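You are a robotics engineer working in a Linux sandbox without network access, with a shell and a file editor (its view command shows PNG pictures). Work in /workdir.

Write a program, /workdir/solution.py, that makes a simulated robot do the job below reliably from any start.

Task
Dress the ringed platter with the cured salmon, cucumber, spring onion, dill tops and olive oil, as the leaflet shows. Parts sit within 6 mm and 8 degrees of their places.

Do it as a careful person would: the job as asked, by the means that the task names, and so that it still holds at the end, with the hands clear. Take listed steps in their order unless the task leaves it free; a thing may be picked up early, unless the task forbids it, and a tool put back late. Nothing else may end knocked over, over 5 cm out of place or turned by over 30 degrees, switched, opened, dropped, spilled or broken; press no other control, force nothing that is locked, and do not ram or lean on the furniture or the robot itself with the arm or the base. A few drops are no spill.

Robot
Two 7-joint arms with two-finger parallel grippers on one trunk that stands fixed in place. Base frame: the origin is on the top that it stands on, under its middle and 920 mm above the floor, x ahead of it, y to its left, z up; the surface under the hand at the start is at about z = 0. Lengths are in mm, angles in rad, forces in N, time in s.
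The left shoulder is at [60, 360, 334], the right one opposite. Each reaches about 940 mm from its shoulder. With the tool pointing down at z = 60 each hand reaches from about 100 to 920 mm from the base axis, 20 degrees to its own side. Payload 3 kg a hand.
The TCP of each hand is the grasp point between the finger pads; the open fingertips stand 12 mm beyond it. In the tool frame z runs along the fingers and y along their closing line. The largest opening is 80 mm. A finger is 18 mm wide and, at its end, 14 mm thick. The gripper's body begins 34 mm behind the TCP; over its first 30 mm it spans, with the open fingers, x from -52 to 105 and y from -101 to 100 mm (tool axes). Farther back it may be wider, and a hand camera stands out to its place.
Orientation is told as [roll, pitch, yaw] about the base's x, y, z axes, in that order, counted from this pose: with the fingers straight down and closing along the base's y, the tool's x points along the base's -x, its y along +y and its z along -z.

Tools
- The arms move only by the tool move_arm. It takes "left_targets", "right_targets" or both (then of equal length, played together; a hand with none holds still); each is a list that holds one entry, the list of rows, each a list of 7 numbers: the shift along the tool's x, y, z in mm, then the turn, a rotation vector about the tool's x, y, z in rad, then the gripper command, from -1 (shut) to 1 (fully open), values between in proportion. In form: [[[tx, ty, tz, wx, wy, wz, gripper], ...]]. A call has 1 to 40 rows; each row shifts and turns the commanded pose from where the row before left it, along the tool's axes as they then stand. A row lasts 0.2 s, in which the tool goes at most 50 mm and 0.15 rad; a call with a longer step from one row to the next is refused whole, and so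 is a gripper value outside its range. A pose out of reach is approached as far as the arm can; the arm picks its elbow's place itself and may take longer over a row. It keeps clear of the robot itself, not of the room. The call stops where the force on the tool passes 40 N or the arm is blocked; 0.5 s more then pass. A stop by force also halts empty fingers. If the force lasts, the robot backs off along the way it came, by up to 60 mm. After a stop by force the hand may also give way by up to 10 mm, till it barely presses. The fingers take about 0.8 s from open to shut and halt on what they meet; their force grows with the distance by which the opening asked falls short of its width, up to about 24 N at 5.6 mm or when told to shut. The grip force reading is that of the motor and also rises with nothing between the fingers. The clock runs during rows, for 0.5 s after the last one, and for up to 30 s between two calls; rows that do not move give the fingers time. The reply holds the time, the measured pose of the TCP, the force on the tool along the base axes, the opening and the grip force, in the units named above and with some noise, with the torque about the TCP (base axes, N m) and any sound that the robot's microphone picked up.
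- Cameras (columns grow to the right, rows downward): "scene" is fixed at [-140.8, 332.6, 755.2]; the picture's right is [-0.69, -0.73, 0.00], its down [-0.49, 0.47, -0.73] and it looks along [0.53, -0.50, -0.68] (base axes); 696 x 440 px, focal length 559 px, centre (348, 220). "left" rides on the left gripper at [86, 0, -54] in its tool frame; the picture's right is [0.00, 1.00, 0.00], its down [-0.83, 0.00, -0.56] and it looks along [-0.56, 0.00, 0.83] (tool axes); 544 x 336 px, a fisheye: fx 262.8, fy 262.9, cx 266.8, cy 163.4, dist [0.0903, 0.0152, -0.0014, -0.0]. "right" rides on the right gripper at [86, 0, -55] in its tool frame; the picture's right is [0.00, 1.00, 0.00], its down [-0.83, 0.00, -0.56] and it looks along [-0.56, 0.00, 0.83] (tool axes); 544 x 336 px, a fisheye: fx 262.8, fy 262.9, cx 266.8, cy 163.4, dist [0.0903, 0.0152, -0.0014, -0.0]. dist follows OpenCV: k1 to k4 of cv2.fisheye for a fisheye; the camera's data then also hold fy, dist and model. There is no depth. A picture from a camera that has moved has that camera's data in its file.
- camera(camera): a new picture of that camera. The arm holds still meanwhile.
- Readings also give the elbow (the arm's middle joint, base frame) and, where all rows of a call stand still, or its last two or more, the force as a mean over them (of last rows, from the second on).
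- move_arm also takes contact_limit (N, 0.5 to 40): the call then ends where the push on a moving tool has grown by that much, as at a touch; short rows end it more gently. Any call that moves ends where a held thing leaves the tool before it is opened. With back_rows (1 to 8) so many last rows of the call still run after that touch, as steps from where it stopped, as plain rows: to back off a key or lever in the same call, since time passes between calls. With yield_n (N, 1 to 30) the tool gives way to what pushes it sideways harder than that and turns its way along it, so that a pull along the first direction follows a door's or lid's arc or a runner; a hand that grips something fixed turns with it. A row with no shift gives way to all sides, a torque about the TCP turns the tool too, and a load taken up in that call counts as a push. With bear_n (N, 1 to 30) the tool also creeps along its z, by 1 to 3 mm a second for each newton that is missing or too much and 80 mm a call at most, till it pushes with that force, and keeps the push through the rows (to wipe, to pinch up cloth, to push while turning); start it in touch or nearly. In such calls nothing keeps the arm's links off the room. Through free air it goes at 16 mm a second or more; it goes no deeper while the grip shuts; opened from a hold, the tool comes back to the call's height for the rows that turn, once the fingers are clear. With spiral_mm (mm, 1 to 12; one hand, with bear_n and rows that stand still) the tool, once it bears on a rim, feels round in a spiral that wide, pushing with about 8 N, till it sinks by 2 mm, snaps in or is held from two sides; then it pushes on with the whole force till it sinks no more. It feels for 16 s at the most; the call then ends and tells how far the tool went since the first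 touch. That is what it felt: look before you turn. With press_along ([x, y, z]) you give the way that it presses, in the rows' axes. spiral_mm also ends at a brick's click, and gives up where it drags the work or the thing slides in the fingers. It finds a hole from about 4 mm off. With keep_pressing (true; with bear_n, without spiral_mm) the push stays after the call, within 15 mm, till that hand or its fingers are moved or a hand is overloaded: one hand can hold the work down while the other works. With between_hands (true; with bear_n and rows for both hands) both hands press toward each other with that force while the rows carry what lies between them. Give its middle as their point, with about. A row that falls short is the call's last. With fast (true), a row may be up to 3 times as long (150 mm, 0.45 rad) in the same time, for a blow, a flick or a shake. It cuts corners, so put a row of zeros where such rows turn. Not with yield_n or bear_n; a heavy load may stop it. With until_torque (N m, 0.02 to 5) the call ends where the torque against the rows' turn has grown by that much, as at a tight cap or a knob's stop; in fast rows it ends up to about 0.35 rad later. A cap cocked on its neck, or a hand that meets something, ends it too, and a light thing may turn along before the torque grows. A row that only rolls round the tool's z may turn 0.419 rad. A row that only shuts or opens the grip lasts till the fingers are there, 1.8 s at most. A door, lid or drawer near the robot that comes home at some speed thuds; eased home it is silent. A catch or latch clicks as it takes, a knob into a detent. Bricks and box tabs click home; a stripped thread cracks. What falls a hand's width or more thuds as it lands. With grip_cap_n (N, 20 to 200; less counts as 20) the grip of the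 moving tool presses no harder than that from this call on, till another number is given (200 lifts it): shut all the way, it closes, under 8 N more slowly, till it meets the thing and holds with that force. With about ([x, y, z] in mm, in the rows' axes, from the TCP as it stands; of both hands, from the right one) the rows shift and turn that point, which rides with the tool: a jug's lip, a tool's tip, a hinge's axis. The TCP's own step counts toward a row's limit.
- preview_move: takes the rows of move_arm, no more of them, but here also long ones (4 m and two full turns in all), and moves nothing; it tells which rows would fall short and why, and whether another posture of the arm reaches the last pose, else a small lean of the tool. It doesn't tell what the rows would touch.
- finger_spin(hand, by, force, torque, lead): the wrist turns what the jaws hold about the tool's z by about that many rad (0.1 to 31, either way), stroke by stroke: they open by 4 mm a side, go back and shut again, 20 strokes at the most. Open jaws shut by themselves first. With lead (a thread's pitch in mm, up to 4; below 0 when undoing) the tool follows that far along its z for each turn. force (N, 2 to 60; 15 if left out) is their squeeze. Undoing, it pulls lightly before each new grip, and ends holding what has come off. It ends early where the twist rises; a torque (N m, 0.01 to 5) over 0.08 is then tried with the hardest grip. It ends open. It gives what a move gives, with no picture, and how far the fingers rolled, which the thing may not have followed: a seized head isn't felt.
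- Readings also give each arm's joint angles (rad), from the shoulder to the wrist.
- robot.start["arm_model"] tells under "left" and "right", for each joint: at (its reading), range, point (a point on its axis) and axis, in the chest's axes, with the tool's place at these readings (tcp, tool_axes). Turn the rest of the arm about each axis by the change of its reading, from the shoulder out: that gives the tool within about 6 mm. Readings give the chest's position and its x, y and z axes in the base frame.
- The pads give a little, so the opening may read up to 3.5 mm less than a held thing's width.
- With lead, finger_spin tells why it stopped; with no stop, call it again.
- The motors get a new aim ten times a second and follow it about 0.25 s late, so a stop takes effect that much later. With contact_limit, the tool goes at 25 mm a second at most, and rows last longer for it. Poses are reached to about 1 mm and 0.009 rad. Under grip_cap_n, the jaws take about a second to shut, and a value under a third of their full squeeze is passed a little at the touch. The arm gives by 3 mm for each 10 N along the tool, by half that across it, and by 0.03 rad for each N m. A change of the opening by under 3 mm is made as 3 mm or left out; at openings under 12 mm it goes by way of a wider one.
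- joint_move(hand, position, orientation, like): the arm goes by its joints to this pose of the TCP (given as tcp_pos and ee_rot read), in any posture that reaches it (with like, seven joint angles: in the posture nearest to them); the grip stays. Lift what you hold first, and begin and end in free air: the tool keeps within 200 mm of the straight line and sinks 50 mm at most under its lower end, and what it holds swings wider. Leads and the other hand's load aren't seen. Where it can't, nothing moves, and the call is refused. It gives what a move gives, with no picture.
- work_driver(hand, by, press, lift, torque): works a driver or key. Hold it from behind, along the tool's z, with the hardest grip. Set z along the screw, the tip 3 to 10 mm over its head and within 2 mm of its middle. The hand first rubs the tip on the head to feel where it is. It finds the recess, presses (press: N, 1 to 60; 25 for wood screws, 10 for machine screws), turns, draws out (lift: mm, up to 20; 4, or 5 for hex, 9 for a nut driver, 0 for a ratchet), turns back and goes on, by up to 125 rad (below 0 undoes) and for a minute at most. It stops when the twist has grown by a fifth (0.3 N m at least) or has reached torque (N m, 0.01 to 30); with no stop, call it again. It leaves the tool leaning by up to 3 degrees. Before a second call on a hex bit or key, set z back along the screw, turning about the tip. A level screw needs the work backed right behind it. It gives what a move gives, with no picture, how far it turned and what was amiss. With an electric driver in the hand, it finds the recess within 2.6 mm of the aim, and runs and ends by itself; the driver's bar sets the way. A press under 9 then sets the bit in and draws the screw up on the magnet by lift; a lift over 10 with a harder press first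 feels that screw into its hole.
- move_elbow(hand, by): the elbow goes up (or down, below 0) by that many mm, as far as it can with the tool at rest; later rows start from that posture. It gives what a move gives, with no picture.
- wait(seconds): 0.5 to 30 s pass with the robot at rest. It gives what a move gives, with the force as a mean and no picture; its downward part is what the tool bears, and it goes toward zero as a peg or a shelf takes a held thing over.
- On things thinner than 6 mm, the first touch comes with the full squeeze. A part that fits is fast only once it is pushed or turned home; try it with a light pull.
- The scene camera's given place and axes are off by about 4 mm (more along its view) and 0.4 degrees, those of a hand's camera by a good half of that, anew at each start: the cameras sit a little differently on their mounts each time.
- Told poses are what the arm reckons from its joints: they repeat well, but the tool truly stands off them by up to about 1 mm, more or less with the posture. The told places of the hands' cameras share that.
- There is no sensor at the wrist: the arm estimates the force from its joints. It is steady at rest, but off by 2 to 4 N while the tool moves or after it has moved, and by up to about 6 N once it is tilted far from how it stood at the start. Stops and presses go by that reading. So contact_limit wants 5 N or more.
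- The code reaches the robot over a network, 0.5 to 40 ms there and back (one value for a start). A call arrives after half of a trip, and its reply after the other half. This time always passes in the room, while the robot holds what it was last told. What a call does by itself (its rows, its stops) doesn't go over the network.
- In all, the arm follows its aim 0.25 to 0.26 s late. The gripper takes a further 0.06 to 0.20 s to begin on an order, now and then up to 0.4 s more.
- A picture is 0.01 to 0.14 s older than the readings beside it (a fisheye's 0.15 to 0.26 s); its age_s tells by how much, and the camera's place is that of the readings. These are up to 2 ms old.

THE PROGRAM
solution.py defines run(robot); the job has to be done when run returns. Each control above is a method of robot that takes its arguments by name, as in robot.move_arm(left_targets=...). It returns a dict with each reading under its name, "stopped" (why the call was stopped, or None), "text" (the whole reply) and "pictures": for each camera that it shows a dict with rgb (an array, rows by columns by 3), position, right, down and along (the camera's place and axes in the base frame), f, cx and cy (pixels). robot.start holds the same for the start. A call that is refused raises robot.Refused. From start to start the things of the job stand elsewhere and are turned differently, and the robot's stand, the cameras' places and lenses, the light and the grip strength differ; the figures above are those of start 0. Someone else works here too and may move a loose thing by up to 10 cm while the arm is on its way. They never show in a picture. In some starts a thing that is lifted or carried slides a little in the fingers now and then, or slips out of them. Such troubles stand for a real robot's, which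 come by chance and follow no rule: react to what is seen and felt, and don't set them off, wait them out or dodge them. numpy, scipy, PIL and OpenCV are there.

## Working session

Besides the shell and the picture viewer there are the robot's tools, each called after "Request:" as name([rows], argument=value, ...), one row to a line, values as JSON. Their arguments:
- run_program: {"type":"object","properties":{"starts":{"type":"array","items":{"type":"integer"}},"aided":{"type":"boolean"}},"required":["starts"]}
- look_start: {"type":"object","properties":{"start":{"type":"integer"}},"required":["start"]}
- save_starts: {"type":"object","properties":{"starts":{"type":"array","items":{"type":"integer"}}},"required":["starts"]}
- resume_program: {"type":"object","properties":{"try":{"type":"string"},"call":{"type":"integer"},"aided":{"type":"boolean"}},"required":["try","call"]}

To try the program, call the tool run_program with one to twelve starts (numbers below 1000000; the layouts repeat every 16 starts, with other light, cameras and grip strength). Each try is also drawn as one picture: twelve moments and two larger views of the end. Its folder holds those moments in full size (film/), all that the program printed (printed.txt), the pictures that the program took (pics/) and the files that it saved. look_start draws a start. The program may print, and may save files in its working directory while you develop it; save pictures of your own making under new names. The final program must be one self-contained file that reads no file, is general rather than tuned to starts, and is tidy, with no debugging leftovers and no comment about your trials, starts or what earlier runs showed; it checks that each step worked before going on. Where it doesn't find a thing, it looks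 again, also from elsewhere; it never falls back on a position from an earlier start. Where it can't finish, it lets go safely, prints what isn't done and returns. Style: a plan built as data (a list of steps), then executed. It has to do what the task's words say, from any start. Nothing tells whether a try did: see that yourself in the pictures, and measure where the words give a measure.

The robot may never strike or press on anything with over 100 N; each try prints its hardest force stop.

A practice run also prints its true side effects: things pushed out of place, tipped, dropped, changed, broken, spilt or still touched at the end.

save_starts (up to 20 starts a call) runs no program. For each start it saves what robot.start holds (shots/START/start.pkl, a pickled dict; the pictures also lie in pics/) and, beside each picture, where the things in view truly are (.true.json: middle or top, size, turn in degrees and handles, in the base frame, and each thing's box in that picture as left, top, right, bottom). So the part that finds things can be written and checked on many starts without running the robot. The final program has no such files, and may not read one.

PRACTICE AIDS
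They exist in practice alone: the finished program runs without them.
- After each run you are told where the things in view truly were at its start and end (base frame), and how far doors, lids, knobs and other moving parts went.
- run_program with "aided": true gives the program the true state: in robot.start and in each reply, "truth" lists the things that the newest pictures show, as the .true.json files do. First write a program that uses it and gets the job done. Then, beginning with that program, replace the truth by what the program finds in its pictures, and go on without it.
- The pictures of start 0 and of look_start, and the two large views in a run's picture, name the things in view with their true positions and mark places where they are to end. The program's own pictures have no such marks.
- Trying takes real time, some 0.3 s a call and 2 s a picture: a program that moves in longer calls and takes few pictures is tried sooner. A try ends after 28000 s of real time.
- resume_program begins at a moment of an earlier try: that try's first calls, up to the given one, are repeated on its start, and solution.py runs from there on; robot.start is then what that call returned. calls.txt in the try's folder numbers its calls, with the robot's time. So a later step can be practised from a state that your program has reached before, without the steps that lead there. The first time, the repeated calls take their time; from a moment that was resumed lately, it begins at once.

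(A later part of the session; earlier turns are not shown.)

```bash
cd /workdir; sed -n 660,1150p solution.py
```

```text
def ring_pattern(views, middle):
    """How clearly six rings stand round `middle`, and the bearing of the foremost one."""
    bearings = np.arange(-30, 30, 0.5) * DEG
    centres = middle + RING_CIRCLE * heading(bearings[:, None] + np.arange(6) * np.pi / 3)
    radii = RING_RADIUS + np.array([-3.0, 0.0, 3.0])[:, None, None]
    points = centres[:, :, None, None] + circle(radii, RING_TOP, 24)
    level = np.log(consensus(views, points, brightness) + 10)
    ridge = np.clip(level[:, :, 1] - level[:, :, ::2].mean(2), -0.1, 0.1).mean((1, 2))
    return ridge.max() - np.median(ridge), bearings[np.argmax(ridge)]


def find_discs(views):
    """Middle and radius of each pale disc that is about as large as the platter."""
    level = consensus(views, map_points(PLATTER_RIM), brightness)
    pale = ramp(level / np.percentile(level, 93), 0.35, 0.6).astype(np.float32)
    radius = norm(np.stack(np.mgrid[-45:46, -45:46], -1)) * MAP_CELL
    inside, around = radius < PLATTER_RADIUS - 2, np.abs(radius - PLATTER_RADIUS - 9) < 7
    score = cv2.filter2D(pale, -1, inside / inside.sum() - around / around.sum())
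    peaks = (score == ndimage.maximum_filter(score, 50)) & (score > 0.65)
    for middle in map_points(0)[peaks]:
        with suppress(Setback):
            yield fit_rim(views, middle)


def rim_edges(view, middle, radius, reach):
    """Where a pale disc's rim is seen: directions from its middle, pixels and pixel normals."""
    outward = circle(1.0, 0, 120)
    steps = np.linspace(-reach, reach, 61)
    points = middle + PLATTER_RIM * UP + outward[:, None] * (radius + steps)[:, None]
    spots = view.project(points)
    level = sample(brightness(view), spots)
    fall = -ndimage.gaussian_filter1d(level, 2.0, order=1) / np.percentile(level, 75)
    edge = spots[np.arange(len(spots)), fall.argmax(1)]
    good = view.shows(points, spots).all(1) & (level[:, -1] < 0.45 * level[:, 0])
    good &= fall.max(1) > 0.5 * np.percentile(fall.max(1), 75)
    along = unit(np.roll(spots[:, 30], 1, 0) - np.roll(spots[:, 30], -1, 0))
    return outward[good], edge[good], (along[:, ::-1] * [1, -1])[good]


def fit_rim(views, middle, lenses=()):
    """Middle and radius of a pale disc. The `lenses` are calibrated on its rim as well."""
    def residuals(values, edges):
        for k, lens in enumerate(lenses):
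            offset = values[3 + 6 * k:9 + 6 * k]
            lens.correction = pose(2.0 * offset[:3], rotation_matrix(0.25 * DEG * offset[3:]))
        misses = [((view.project([*values[:2], PLATTER_RIM] + values[2] * outward) - edge)
                   * normals).sum(-1) for view, (outward, edge, normals) in zip(views, edges)]
        known = [0.5 * len(lenses) * (values[2] - PLATTER_RADIUS)] * 40
        return np.concatenate(misses + [known, values[3:]])

    values = np.r_[middle[:2], PLATTER_RADIUS, np.zeros(6 * len(lenses))]
    for reach in (14, 7, 4):
        edges = [rim_edges(view, np.r_[values[:2], 0], values[2], reach) for view in views]
        if sum(len(edge[0]) for edge in edges) < 60:
            raise Setback("the rim of the platter does not show")
        values = least_squares(residuals, values, args=(edges,), loss="soft_l1").x
    return np.r_[values[:2], 0], values[2]


def register(view, scene):
    """Set a view's place right by the platter's rim; tell whether the rim is where it was."""
    middle, total = scene.platter[:3, 3], np.zeros(3)
    for reach in (5, 3):
        outward, edge, normals = rim_edges(view, middle - total, scene.platter_radius, reach)
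        points = middle + PLATTER_RIM * UP + scene.platter_radius * outward
        clear = ~scene.hides(points, view.eye)

        def misses(shift):
            across = ((view.project(points - shift) - edge) * normals).sum(-1)
            return np.r_[across[clear], shift]

        found = least_squares(misses, total, loss="cauchy", f_scale=0.7)
        if (np.abs(found.fun) < 1).sum() < 18:
            return False
        total = found.x
    view.told = shifted(view.told, total)
    return True


def platter_white(views, middle):
    points = middle + circle(np.array([10, 55, 68, 80])[:, None, None], PLATTER_FLOOR, 36)
    colours = [sample(view.rgb, view.project(points))[view.shows(points)] for view in views]
    return np.median(np.vstack(colours), 0)


def best_rectangle(evidence, middle):
    """Frame and sides of the rectangle round `middle` that takes in the most of a map."""
    step, half = 2.0, 130
    grid = np.moveaxis(step * np.mgrid[-half:half + 1, -half:half + 1, :1], 0, -1)[:, :, 0]
    found = []
    for bearing in np.arange(-45, 45) * DEG:
        frame = pose(middle, turn(UP, bearing))
        image = map_lookup(evidence, carried(frame, grid))
        spans = np.array([(half - 15, half + 15)] * 2)
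        for axis in (0, 1, 0, 1):
            total = np.cumsum(np.moveaxis(image, axis, 0)[:, slice(*spans[1 - axis])].sum(1))
            spans[axis] = total[:half].argmin() + 1, half + total[half:].argmax() + 1
        centre = pose([*(step * (spans.mean(1) - half - 0.5)), 0])
        found.append((np.ptp(total[spans[1] - 1]), frame @ centre, step * np.ptp(spans, axis=1)))
    return max(found, key=lambda entry: entry[0])[1:]


def find_leaflet(views, platter):
    """The frame at the middle of the leaflet's lower edge, or None."""
    cells = map_points(3)
    pale = (coloured(views, cells, "pale") > 0.6) & (cells[..., 0] > platter[0] + 110)
    pale &= np.abs(cells[..., 1] - platter[1]) < 330
    pale = ndimage.binary_opening(pale, np.ones((5, 25)))
    columns = np.flatnonzero(pale.any(0))
    edge = cells[pale.argmax(0)[columns], columns]
    normals = heading(np.arange(-30, 30.1, 0.5) * DEG)
    depths = normals @ edge.T
    if len(edge) < 80:
        return None
    on_line = np.abs(depths - np.median(depths, 1)[:, None]) < 2.5
    best = np.argmax(ndimage.gaussian_filter1d(on_line.mean(1), 1.5))
    if on_line[best].sum() < 70:
        return None
    ends = edge[np.abs(depths[best] - np.median(depths[best])) < 9][[0, -1]]
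    return pose(ends.mean(0) * [1, 1, 0], swing(np.eye(3)[0], normals[best] + [0, 1e-5, 0]))


def find_rack(views, scene):
    """The frame of the wooden rack, or None."""
    cells = map_points(RACK_SIZE[2])
    wood = coloured(views, cells, "wood").astype(np.float32)
    window = np.stack(np.mgrid[-42:43, -42:43], -1) * MAP_CELL
    best = (0.42, None)
    for bearing in np.arange(0, 180, 1.5) * DEG:
        off = rectangle_distance(window @ turn(UP, bearing)[:2, :2], RACK_SIZE)
        inside, around = ramp(off, 1.5, -1.5), between(off, 0, 15, 1.5)
        score = cv2.filter2D(wood, -1, inside / inside.sum() - around / around.sum())
        score *= scene.in_work_area(cells)
        if score.max() > best[0]:
            place = cells[np.unravel_index(score.argmax(), score.shape)] * [1, 1, 0]
            best = (score.max(), pose(place, turn(UP, bearing)))
    return best[1]


def map_surfaces(views, scene):
    """Enter other plates, the cutting boards and the bare counter in the scene."""
    scene.plates = [(middle[:2], radius, PLATE_TOP) for middle, radius in find_discs(views)
                    if norm(middle - scene.platter[:3, 3]) > PLATTER_RADIUS]
    cells = map_points(BOARD_TOP)
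    free = (scene.leaflet_distance(cells) > 12) & (scene.column_distance(cells) > 45)
    for middle, radius, _ in scene.discs():
        free &= norm(cells[..., :2] - middle) > radius + 8
    dark = coloured(views, cells, "dark")
    grey = consensus(views, cells, lambda view: np.maximum(view.mask("dark"), view.mask("grey")))
    scene.boards = np.full(MAP_SHAPE, 200.0)
    for colour in ("white", "blue"):
        evidence = np.where(free, coloured(views, cells, colour) - grey - 0.05, -1.0)
        seeds = ndimage.uniform_filter(evidence, 25) * scene.in_work_area(cells)
        while seeds.max() > 0.55:
            seed = np.unravel_index(seeds.argmax(), MAP_SHAPE)
            frame, sides = best_rectangle(evidence, cells[seed])
            off = rectangle_distance(carried(inverse(frame), cells), sides)
            seeds[off < 40] = 0
            if grey[off < -5].mean() < 0.2 and dark[np.abs(off - 10) < 5].mean() > 0.3:
                scene.boards = np.minimum(scene.boards, off)
    scene.bare = MAP_CELL * ndimage.distance_transform_edt((dark > 0.3) & (scene.boards > 0))


# ---------------------------------------------------------------- measuring a part

# How far a guess may be off: sideways, in height, in tilt; and how far to search for edges.
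Doubt = namedtuple("Doubt", "sideways height tilt reaches")
ROUGH = Doubt(12.0, 4.0, 20 * DEG, (9, 6, 4, 2.5, 2))
CLOSE = Doubt(4.0, 4.0, 12 * DEG, (5, 3, 2))
LEVEL = Doubt(8.0, 0.02, 0.02 * DEG, (5, 3, 2))
HELD = Doubt(3.0, 3.0, 6 * DEG, (7, 5, 3, 2))
SLID = Doubt(2.0, 2.0, 0.02 * DEG, (7, 5, 3, 2))
SOCKETED = Doubt(4.0, 0.02, 1 * DEG, (4, 2))
Edges = namedtuple("Edges", "points spots normals weights")


def silhouette(part, view):
    """Points of the part's frame that outline its colour in the view, and their pixel normals."""
    points = np.vstack([circle(radius, height, 40) for height, radius in part.kind.outline])
    spots = view.project(carried(part.frame, points)).astype(np.float32)
    if part.kind is OIL:
        seen = [cv2.pointPolygonTest(spots[40:] if k < 40 else spots[:40], spot.tolist(), False) > 0
                for k, spot in enumerate(spots)]
        if sum(seen) < 8:
            return np.zeros((0, 3)), np.zeros((0, 2))
        points, spots = points[seen], spots[seen]
    hull = cv2.convexHull(spots, returnPoints=False)[:, 0]
    hull = np.r_[hull, hull[0]]
    way = np.r_[0, np.cumsum(norm(np.diff(spots[hull], axis=0)))]
    marks = np.linspace(0, way[-1], 72, endpoint=False)
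    piece = np.searchsorted(way, marks, "right") - 1
    normals = unit(spots[hull[piece + 1]] - spots[hull[piece]])[:, ::-1] * [1, -1]
    points = np.stack([np.interp(marks, way, column) for column in points[hull].T], -1)
    real = points[:, 2] < (part.kind.outline[-1][0] - 0.1 if part.kind.slender else np.inf)
    return points[real], normals[real]


def colour_edges(part, view, reach):
    """Where the part's colour ends, searched across its expected outline."""
    points, normals = silhouette(part, view)
    spots = view.project(carried(part.frame, points))
    size = view.pixel_size(part.middle)
    steps = np.arange(-int(2 * reach / size) - 8, int(2 * reach / size) + 9) / 2
    lines = spots[:, None] + steps[:, None] * normals[:, None]
    kernel = np.r_[np.ones(6), 0, -np.ones(6)] / 6

    def filtered(values, weights):
        return ndimage.correlate1d(values, weights, axis=1, mode="nearest")

    colours = sample(view.rgb, lines)
    if part.kind is ONION:  # its stalk fades from green to white
        contrast = norm(filtered(np.sqrt(colours / view.lens.white), kernel))
        fall = filtered(sample(view.mask("stalk"), lines), kernel.clip(0)) * np.tanh(4 * contrast)
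    else:  # a roll's flanks mirror a pale board
        colour = "flank" if part.kind is SALMON else part.kind.colour
        fall = filtered(sample(view.mask(colour), lines), kernel)
    best = (fall * (1 - 0.5 * (steps / steps[-1]) ** 2)).argmax(1)
    change = norm(ndimage.gaussian_filter1d(colours, 1.2, axis=1, order=1))
    change = change ** 4 * np.exp(-((steps - steps[best, None] + 0.3) / 1.7) ** 2) + 1e-12
    spots = spots + ((change * steps).sum(1) / change.sum(1))[:, None] * normals
    return Edges(points, spots, normals, ramp(fall[np.arange(len(best)), best], 0.25, 0.6))


def rim_band(part, view, reach):
    """Where the bright rim on top of a cup or dish is seen."""
    height, radius, width = part.kind.rim
    outward = circle(1.0, 0, 48)
    steps = np.arange(-reach - width, reach + width + 0.01, 0.25)
    lines = view.project(carried(part.frame, outward[:, None] * (radius + steps)[:, None]
                                 + height * UP))
    level = np.sqrt(sample(view.rgb, lines) @ ([0.0, 0.4, 0.6] / view.lens.white))
    rise = ndimage.gaussian_filter1d(level, 2.0, order=1, mode="nearest")
    half = round(2 * width)
    band = np.sqrt(np.maximum(rise[:, :-2 * half], 0) * np.maximum(-rise[:, 2 * half:], 0))
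    band *= 1 - 0.5 * (steps[half:-half] / steps[half]) ** 2
    spots = lines[np.arange(len(lines)), half + band.argmax(1)]
    ring = lines[:, len(steps) // 2]
    along = unit(np.roll(ring, 1, 0) - np.roll(ring, -1, 0))
    return Edges(radius * outward + height * UP, spots, along[:, ::-1] * [1, -1],
                 ramp(band.max(1), 0.004, 0.015))


def seen_edges(part, view, scene, reach, but):
    """All edges of the part that nothing hides in the view."""
    found = [colour_edges(part, view, reach)]
    if part.kind.rim and angle_between(view.eye - part.at(part.kind.height), part.axis) < 62 * DEG:
        found.append(rim_band(part, view, reach))
    edges = Edges(*(np.concatenate(column) for column in zip(*found)))
    points = carried(part.frame, edges.points)
    clear = view.shows(points) & view.shows(points, edges.spots)
    clear &= ~scene.hides(points, view.eye, but)
    if part.kind is DILL and part.tilt < 45 * DEG:
        clear &= ~scene.green_behind(points, view.eye, but)
    return Edges(*(column[clear] for column in edges))


def fit(guess, views, scene, doubt, but=()):
    """The part as the views show it, and the share of its edges that bear this out."""
    scales = np.array([doubt.sideways, doubt.sideways, doubt.height, doubt.tilt, doubt.tilt])
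    across = guess.frame[:3, :2]

    def changed(values):
        change = values * scales
        spin = rotation_matrix(across @ change[3:])
        return pose(guess.middle + change[:3], spin) @ pose(-guess.middle)

    def misses(values, seen):
        frame = changed(values)
        return np.concatenate([((view.project(carried(frame, edges.points)) - edges.spots)
                                * edges.normals).sum(-1) / blur for view, edges, blur in seen])

    values = np.zeros(5)
    for reach in doubt.reaches:
        part, seen = guess.moved(changed(values)), []
        back = inverse(changed(values)) @ part.frame
        for view in views:
            edges = seen_edges(part, view, scene, reach, but)
            blur = np.hypot(0.7, 0.6 / view.pixel_size(part.middle))
            seen.append((view, edges._replace(points=carried(back, edges.points)), blur))
        if sum(len(edges.points) for _, edges, _ in seen) < 12:
            return guess, 0.0
        weights = np.concatenate([edges.weights for _, edges, _ in seen])
        for _ in range(4):
            miss = misses(values, seen)
            slopes = np.stack([misses(values + 0.01 * e, seen) - miss for e in np.eye(5)], 1) / 0.01
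            trust = 0.2 * weights / (1 + (miss / (0.6 * reach)) ** 2)
            values = values - np.linalg.solve(slopes.T * trust @ slopes + np.eye(5),
                                              slopes.T * trust @ miss + values)
    agreement = weights * np.exp(-(misses(values, seen) / 2) ** 2)
    return guess.moved(changed(values)), agreement.mean()


def agreeing_edges(part, agreement, views, scene):
    """How many edges bear out a fitted part; its agreement says little where few are in sight."""
    return agreement * sum(len(seen_edges(part, view, scene, 2, ()).points) for view in views)


def overlaps(parts, views, scene, but=()):
    """How well each of some accounts of one part covers the patch of its colour, from 0 to 1."""
    shared, joint = np.zeros(len(parts)), np.full(len(parts), 1e-6)
    for view in views:
        drawn = np.zeros((len(parts), *view.rgb.shape[:2]), np.uint8)
        for image, part in zip(drawn, parts):
            crown = [circle(radius, height, 12) for height, radius in part.kind.crown]
            for points in [silhouette(part, view)[0], np.reshape(crown, (-1, 3))]:
                points = carried(part.frame, points)
                points = points[scene.rack_distance(points) > -1]
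                if len(points):
                    spots = (8 * view.project(points)).astype(np.int32)
                    cv2.fillConvexPoly(image, cv2.convexHull(spots), 1, shift=3)
        size = view.pixel_size(parts[0].middle)
        window = cv2.dilate(drawn.max(0), np.ones((3, 3)), iterations=1 + int(9 / size))
        window = (window * view.unexplained(scene, but) > 0) & (view.clear_depth > 1000)
        seen, drawn = view.mask(parts[0].kind.colour)[window], drawn[:, window]
        shared += size * np.minimum(drawn, seen).sum(1)
        joint += size * np.maximum(drawn, seen).sum(1)
    return shared / joint


# ---------------------------------------------------------------- finding parts

VOXEL = 4.0
FAIR_AGREEMENT = 0.45
TO_BUSHY_SIDE = turn(UP, 30 * DEG)  # from the belly of an upright dill top
# Points on the stem and on the boldest sprigs of a dill top, with x toward its bushy side.
SPRIGS = np.array([
    (0, 0, 30), (0, 0, 32), (0, 0, 34), (0, 0, 36), (0, 0, 38), (0, 0, 40), (0, 0, 42), (3, 1, 43),
    (-2, 0, 45), (0, -2, 45), (5, 2, 46), (-5, 3, 48), (-2, -4, 48), (11, 1, 52), (13, 1, 55),
    (-6, -7, 55), (1, -7, 55), (-5, 2, 56), (-6, -9, 57), (-8, -7, 57), (2, -9, 57), (6, -5, 57),
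    (8, -1, 58), (-7, -11, 59), (-7, 1, 59), (-4, 2, 59), (1, 8, 60), (3, -12, 61), (8, -2, 61),
    (-11, -7, 61), (1, 1, 62), (-1, -8, 62), (-5, 2, 63), (1, 9, 63), (-1, 3, 63), (3, 2, 64),
    (4, -14, 64), (2, -4, 64), (6, -16, 64), (6, 10, 64), (-2, 9, 65), (1, 4, 65), (2, -14, 66),
    (1, -2, 67), (8, -17, 68), (5, 0, 68), (1, -13, 69), (1, 5, 69)])
# The pads find only a few holds on a dill top's head. Each is known by the opening, by how far the
# stem lies off its middle and by the degrees of its slew; narrow ones tell where the belly is.
DILL_HOLDS = {(30.0, 0.9, 1): None, (30.0, -1.0, -2): None, (28.3, 1.8, 2): None,
              (25.0, -0.5, 20): -55, (26.8, -3.3, 2): 65, (24.5, 0.0, -14): 150,
              (28.3, -1.2, -2): 155}


def carve(views, points, colour, scene):
    """How surely each point lies in something of the colour that is none of the known parts."""
    flat = points.reshape(-1, 3)
    hits, misses, open_ = np.zeros(len(flat)), np.zeros(len(flat)), np.arange(len(flat))
    for view in views:
        spots = view.project(flat[open_])
        shown = view.shows(flat[open_], spots)
        weight = sample(view.unexplained(scene), spots[shown])
        value = sample(cv2.dilate(view.mask(colour), np.ones((2, 2))), spots[shown] + 0.5)
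        hits[open_[shown]] += weight * value
        misses[open_[shown]] += weight * (1 - value)
        open_ = open_[misses[open_] < 3.5 + 2 * hits[open_]]
    return (hits / (hits + misses + 0.01) * ramp(hits, 1.0, 1.5)).reshape(points.shape[:-1])


def best_views(views, point, count=5):
    """Views that show the surroundings of the point from near by and from different sides."""
    around = point + circle(22, 0, 8)
    worth = np.array([view.shows(around).mean() ** 2 / view.pixel_size(point) for view in views])
    lines = np.array([view.eye - point for view in views])
    chosen = []
    while len(chosen) < count and worth.max() > 0.01:
        chosen.append(views[worth.argmax()])
        worth *= ramp(angle_between(lines, lines[worth.argmax()]), 0, 30 * DEG)
    return chosen


def face_colours(part, views, height, radii):
    """Colours on rings across the part at that height, from the view that faces them best."""
    outward = part.axis * np.sign(height - part.kind.height / 2)
    points = carried(part.frame, circle(np.array(radii)[:, None, None], height, 36))
    facing = [np.cos(angle_between(view.eye - part.middle, outward)) * view.shows(points).mean()
              for view in views]
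    view = views[np.argmax(facing)]
    return sample(view.rgb, view.project(points)) * 100 / view.lens.white


def paleness(part, views):
    """How pale the green on top of the part is: a cup's cut face is, a curl's skin is not."""
    _, g, b = np.moveaxis(face_colours(part, views, 25, (15, 17, 19, 21)), -1, 0)
    return np.median((b / (g + 5) * (b < 0.9 * g)).max(0))


def is_striped(part, views):
    """Whether the skin of a lying part is peeled in stripes, as a cup's is."""
    upward = unit(UP - part.axis * part.axis[2]) * part.kind.radius
    wall = part.middle + turn(part.axis, np.arange(-60, 61, 5) * DEG) @ upward
    shade = np.log(consensus(views, wall, lambda view: view.rgb[..., 1]) + 4)
    return np.abs(shade[5:] - shade[:-5]).mean() > 0.38


def turned_round(part):
    return Part(part.kind, part.at(part.kind.outline[-1][0]), -part.axis)


def flat_end_down(part, views):
    """A lying salmon roll or cup, with its foot at the end that is smooth."""
    roughness = [np.log(face_colours(part, views, height, (7, 9, 11))[..., 0] + 6).std()
                 for height, _ in part.kind.outline]
    return part if roughness[0] < roughness[1] else turned_round(part)


def drooping(part, views, scene, but):
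    """A dill top in the rack, leaning to the side to which its head spreads."""
    sides = unit(np.cross(UP, [view.eye - part.middle for view in views]))
    steps, offsets = np.arange(-22, 23), []
    for view, side in zip(views, sides):
        points = part.at(np.arange(45, 95)[:, None, None]) + steps[:, None] * side
        green = sample(view.mask("green") * view.unexplained(scene, but), view.project(points))
        offsets.append((green @ steps).sum() / (green.sum() + 1))
    axis = unit(UP + 3 * DEG * unit(np.linalg.lstsq(sides, offsets, rcond=0.1)[0]))
    return Part(part.kind, part.at(28) - 28 * axis, axis)


def settled(part, views, scene, but=()):
    """A part that seems to stand level or in the rack, taken as standing exactly so."""
    if part.kind.slender:
        if part.tilt < 25 * DEG:
            foot = np.r_[part.middle[:2], RACK_FLOOR]
            if scene.rack_distance(foot[None])[0] < 0:
                part = fit(Part(part.kind, foot, UP), views, scene, SOCKETED, but)[0]
                return drooping(part, views, scene, but) if part.kind is DILL else part
        return part
    ground = scene.support(part.foot[None])[0]
    uneven = np.ptp(scene.support(np.array([part.foot, part.at(part.kind.height)])))
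    lying = np.r_[part.middle[:2], ground + part.kind.outline[0][1]]
    if abs(part.axis[2]) < 0.2 and norm(part.middle - lying) < 4 and not uneven:
        axis = unit(part.axis * [1, 1, 0])
        return Part(part.kind, lying - axis * part.kind.height / 2, axis)
    level = np.ptp(scene.support(part.foot + circle(0.3 * part.kind.radius, 0, 8))) == 0
    if part.tilt > (10 if level else 6) * DEG or abs(part.foot[2] - ground) > 3.5:
        return part
    if scene.support(part.foot + circle(part.kind.radius - 2, 0, 16)).max() > ground:
        return part
    return fit(Part(part.kind, np.r_[part.middle[:2], ground], UP), views, scene, LEVEL, but)[0]


def round_part_at(middle, kind, views, scene):
    """The best account of a round part at about that place, and how well it agrees."""
    def attempt(kind, axis):
        rise = (kind.radius - kind.height / 2) * (1 - axis[2]) * UP
        return fit(Part(kind, middle + rise - axis * kind.height / 2, axis), views, scene, ROUGH)

    part, agreement = attempt(kind, UP)
    if kind is CURL:
        cup, as_cup = attempt(CUP, UP)
        if paleness(part, views) + as_cup - agreement > 0.22:
            part, agreement = cup, as_cup
    if kind is SALMON or kind is CURL and agreement < 0.55:
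        lying = max((attempt(kind, axis) for axis in circle(1.0, 0, 8)[:4]), key=lambda f: f[1])
        if lying[1] > agreement + 0.04:
            part, agreement = lying
    if part.tilt > 130 * DEG:
        part = turned_round(part)
    if kind is CURL and part.tilt > 60 * DEG:
        part.kind = CUP if is_striped(part, views) else CURL
    return part, agreement


def find_round_parts(views, scene, points, kind):
    """Enter in the scene the parts of the kind's colour and size that it lacks."""
    filled = carve(views, points, kind.colour, scene) * scene.may_hold_part(points)
    sides = np.array([1.25 * kind.radius, 1.25 * kind.radius, 4 if kind is OIL else 16]) / VOXEL
    if kind is OIL:
        sides[:2] = 4
    solid = ndimage.uniform_filter(filled, sides.round()) > 0.68
    score = ndimage.gaussian_filter(filled, kind.radius / VOXEL / 2, mode="constant") * solid
    raised = points[..., 2] - scene.support(points[:, :, :1]) - kind.height / 2
    score *= np.where(np.abs(raised) < 6, 2, 1)
    while score.max() > 0:
        index = np.unravel_index(score.argmax(), score.shape)
        middle = points[index] - UP * (raised[index] if abs(raised[index]) < 6 else 0)
        score *= norm((points - middle) * [1, 1, 0.4]) > 1.3 * kind.radius
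        part, agreement = round_part_at(middle, kind, best_views(views, middle), scene)
        known = any(norm((other.middle - part.middle)[:2]) < kind.radius for other in scene.parts
                    if other.kind.colour == kind.colour and not other.kind.slender)
        if agreement > FAIR_AGREEMENT and not known and scene.has_room_for(part):
            scene.parts.append(part)


def longest_streak(filled, points):
    """The two ends of the best filled straight line of voxels, or None."""
    seeds = np.argwhere(filled > 0.6)
    if not len(seeds):
        return None
    seeds = seeds[::1 + len(seeds) // 1500]
    ways = upward_directions(300)
    soft = 0.7 * filled + 0.3 * ndimage.gaussian_filter(filled, 1.0)

    def along(seed, way, steps):
        index = seed[..., None, :] + way[..., None, :] * steps[:, None]
```

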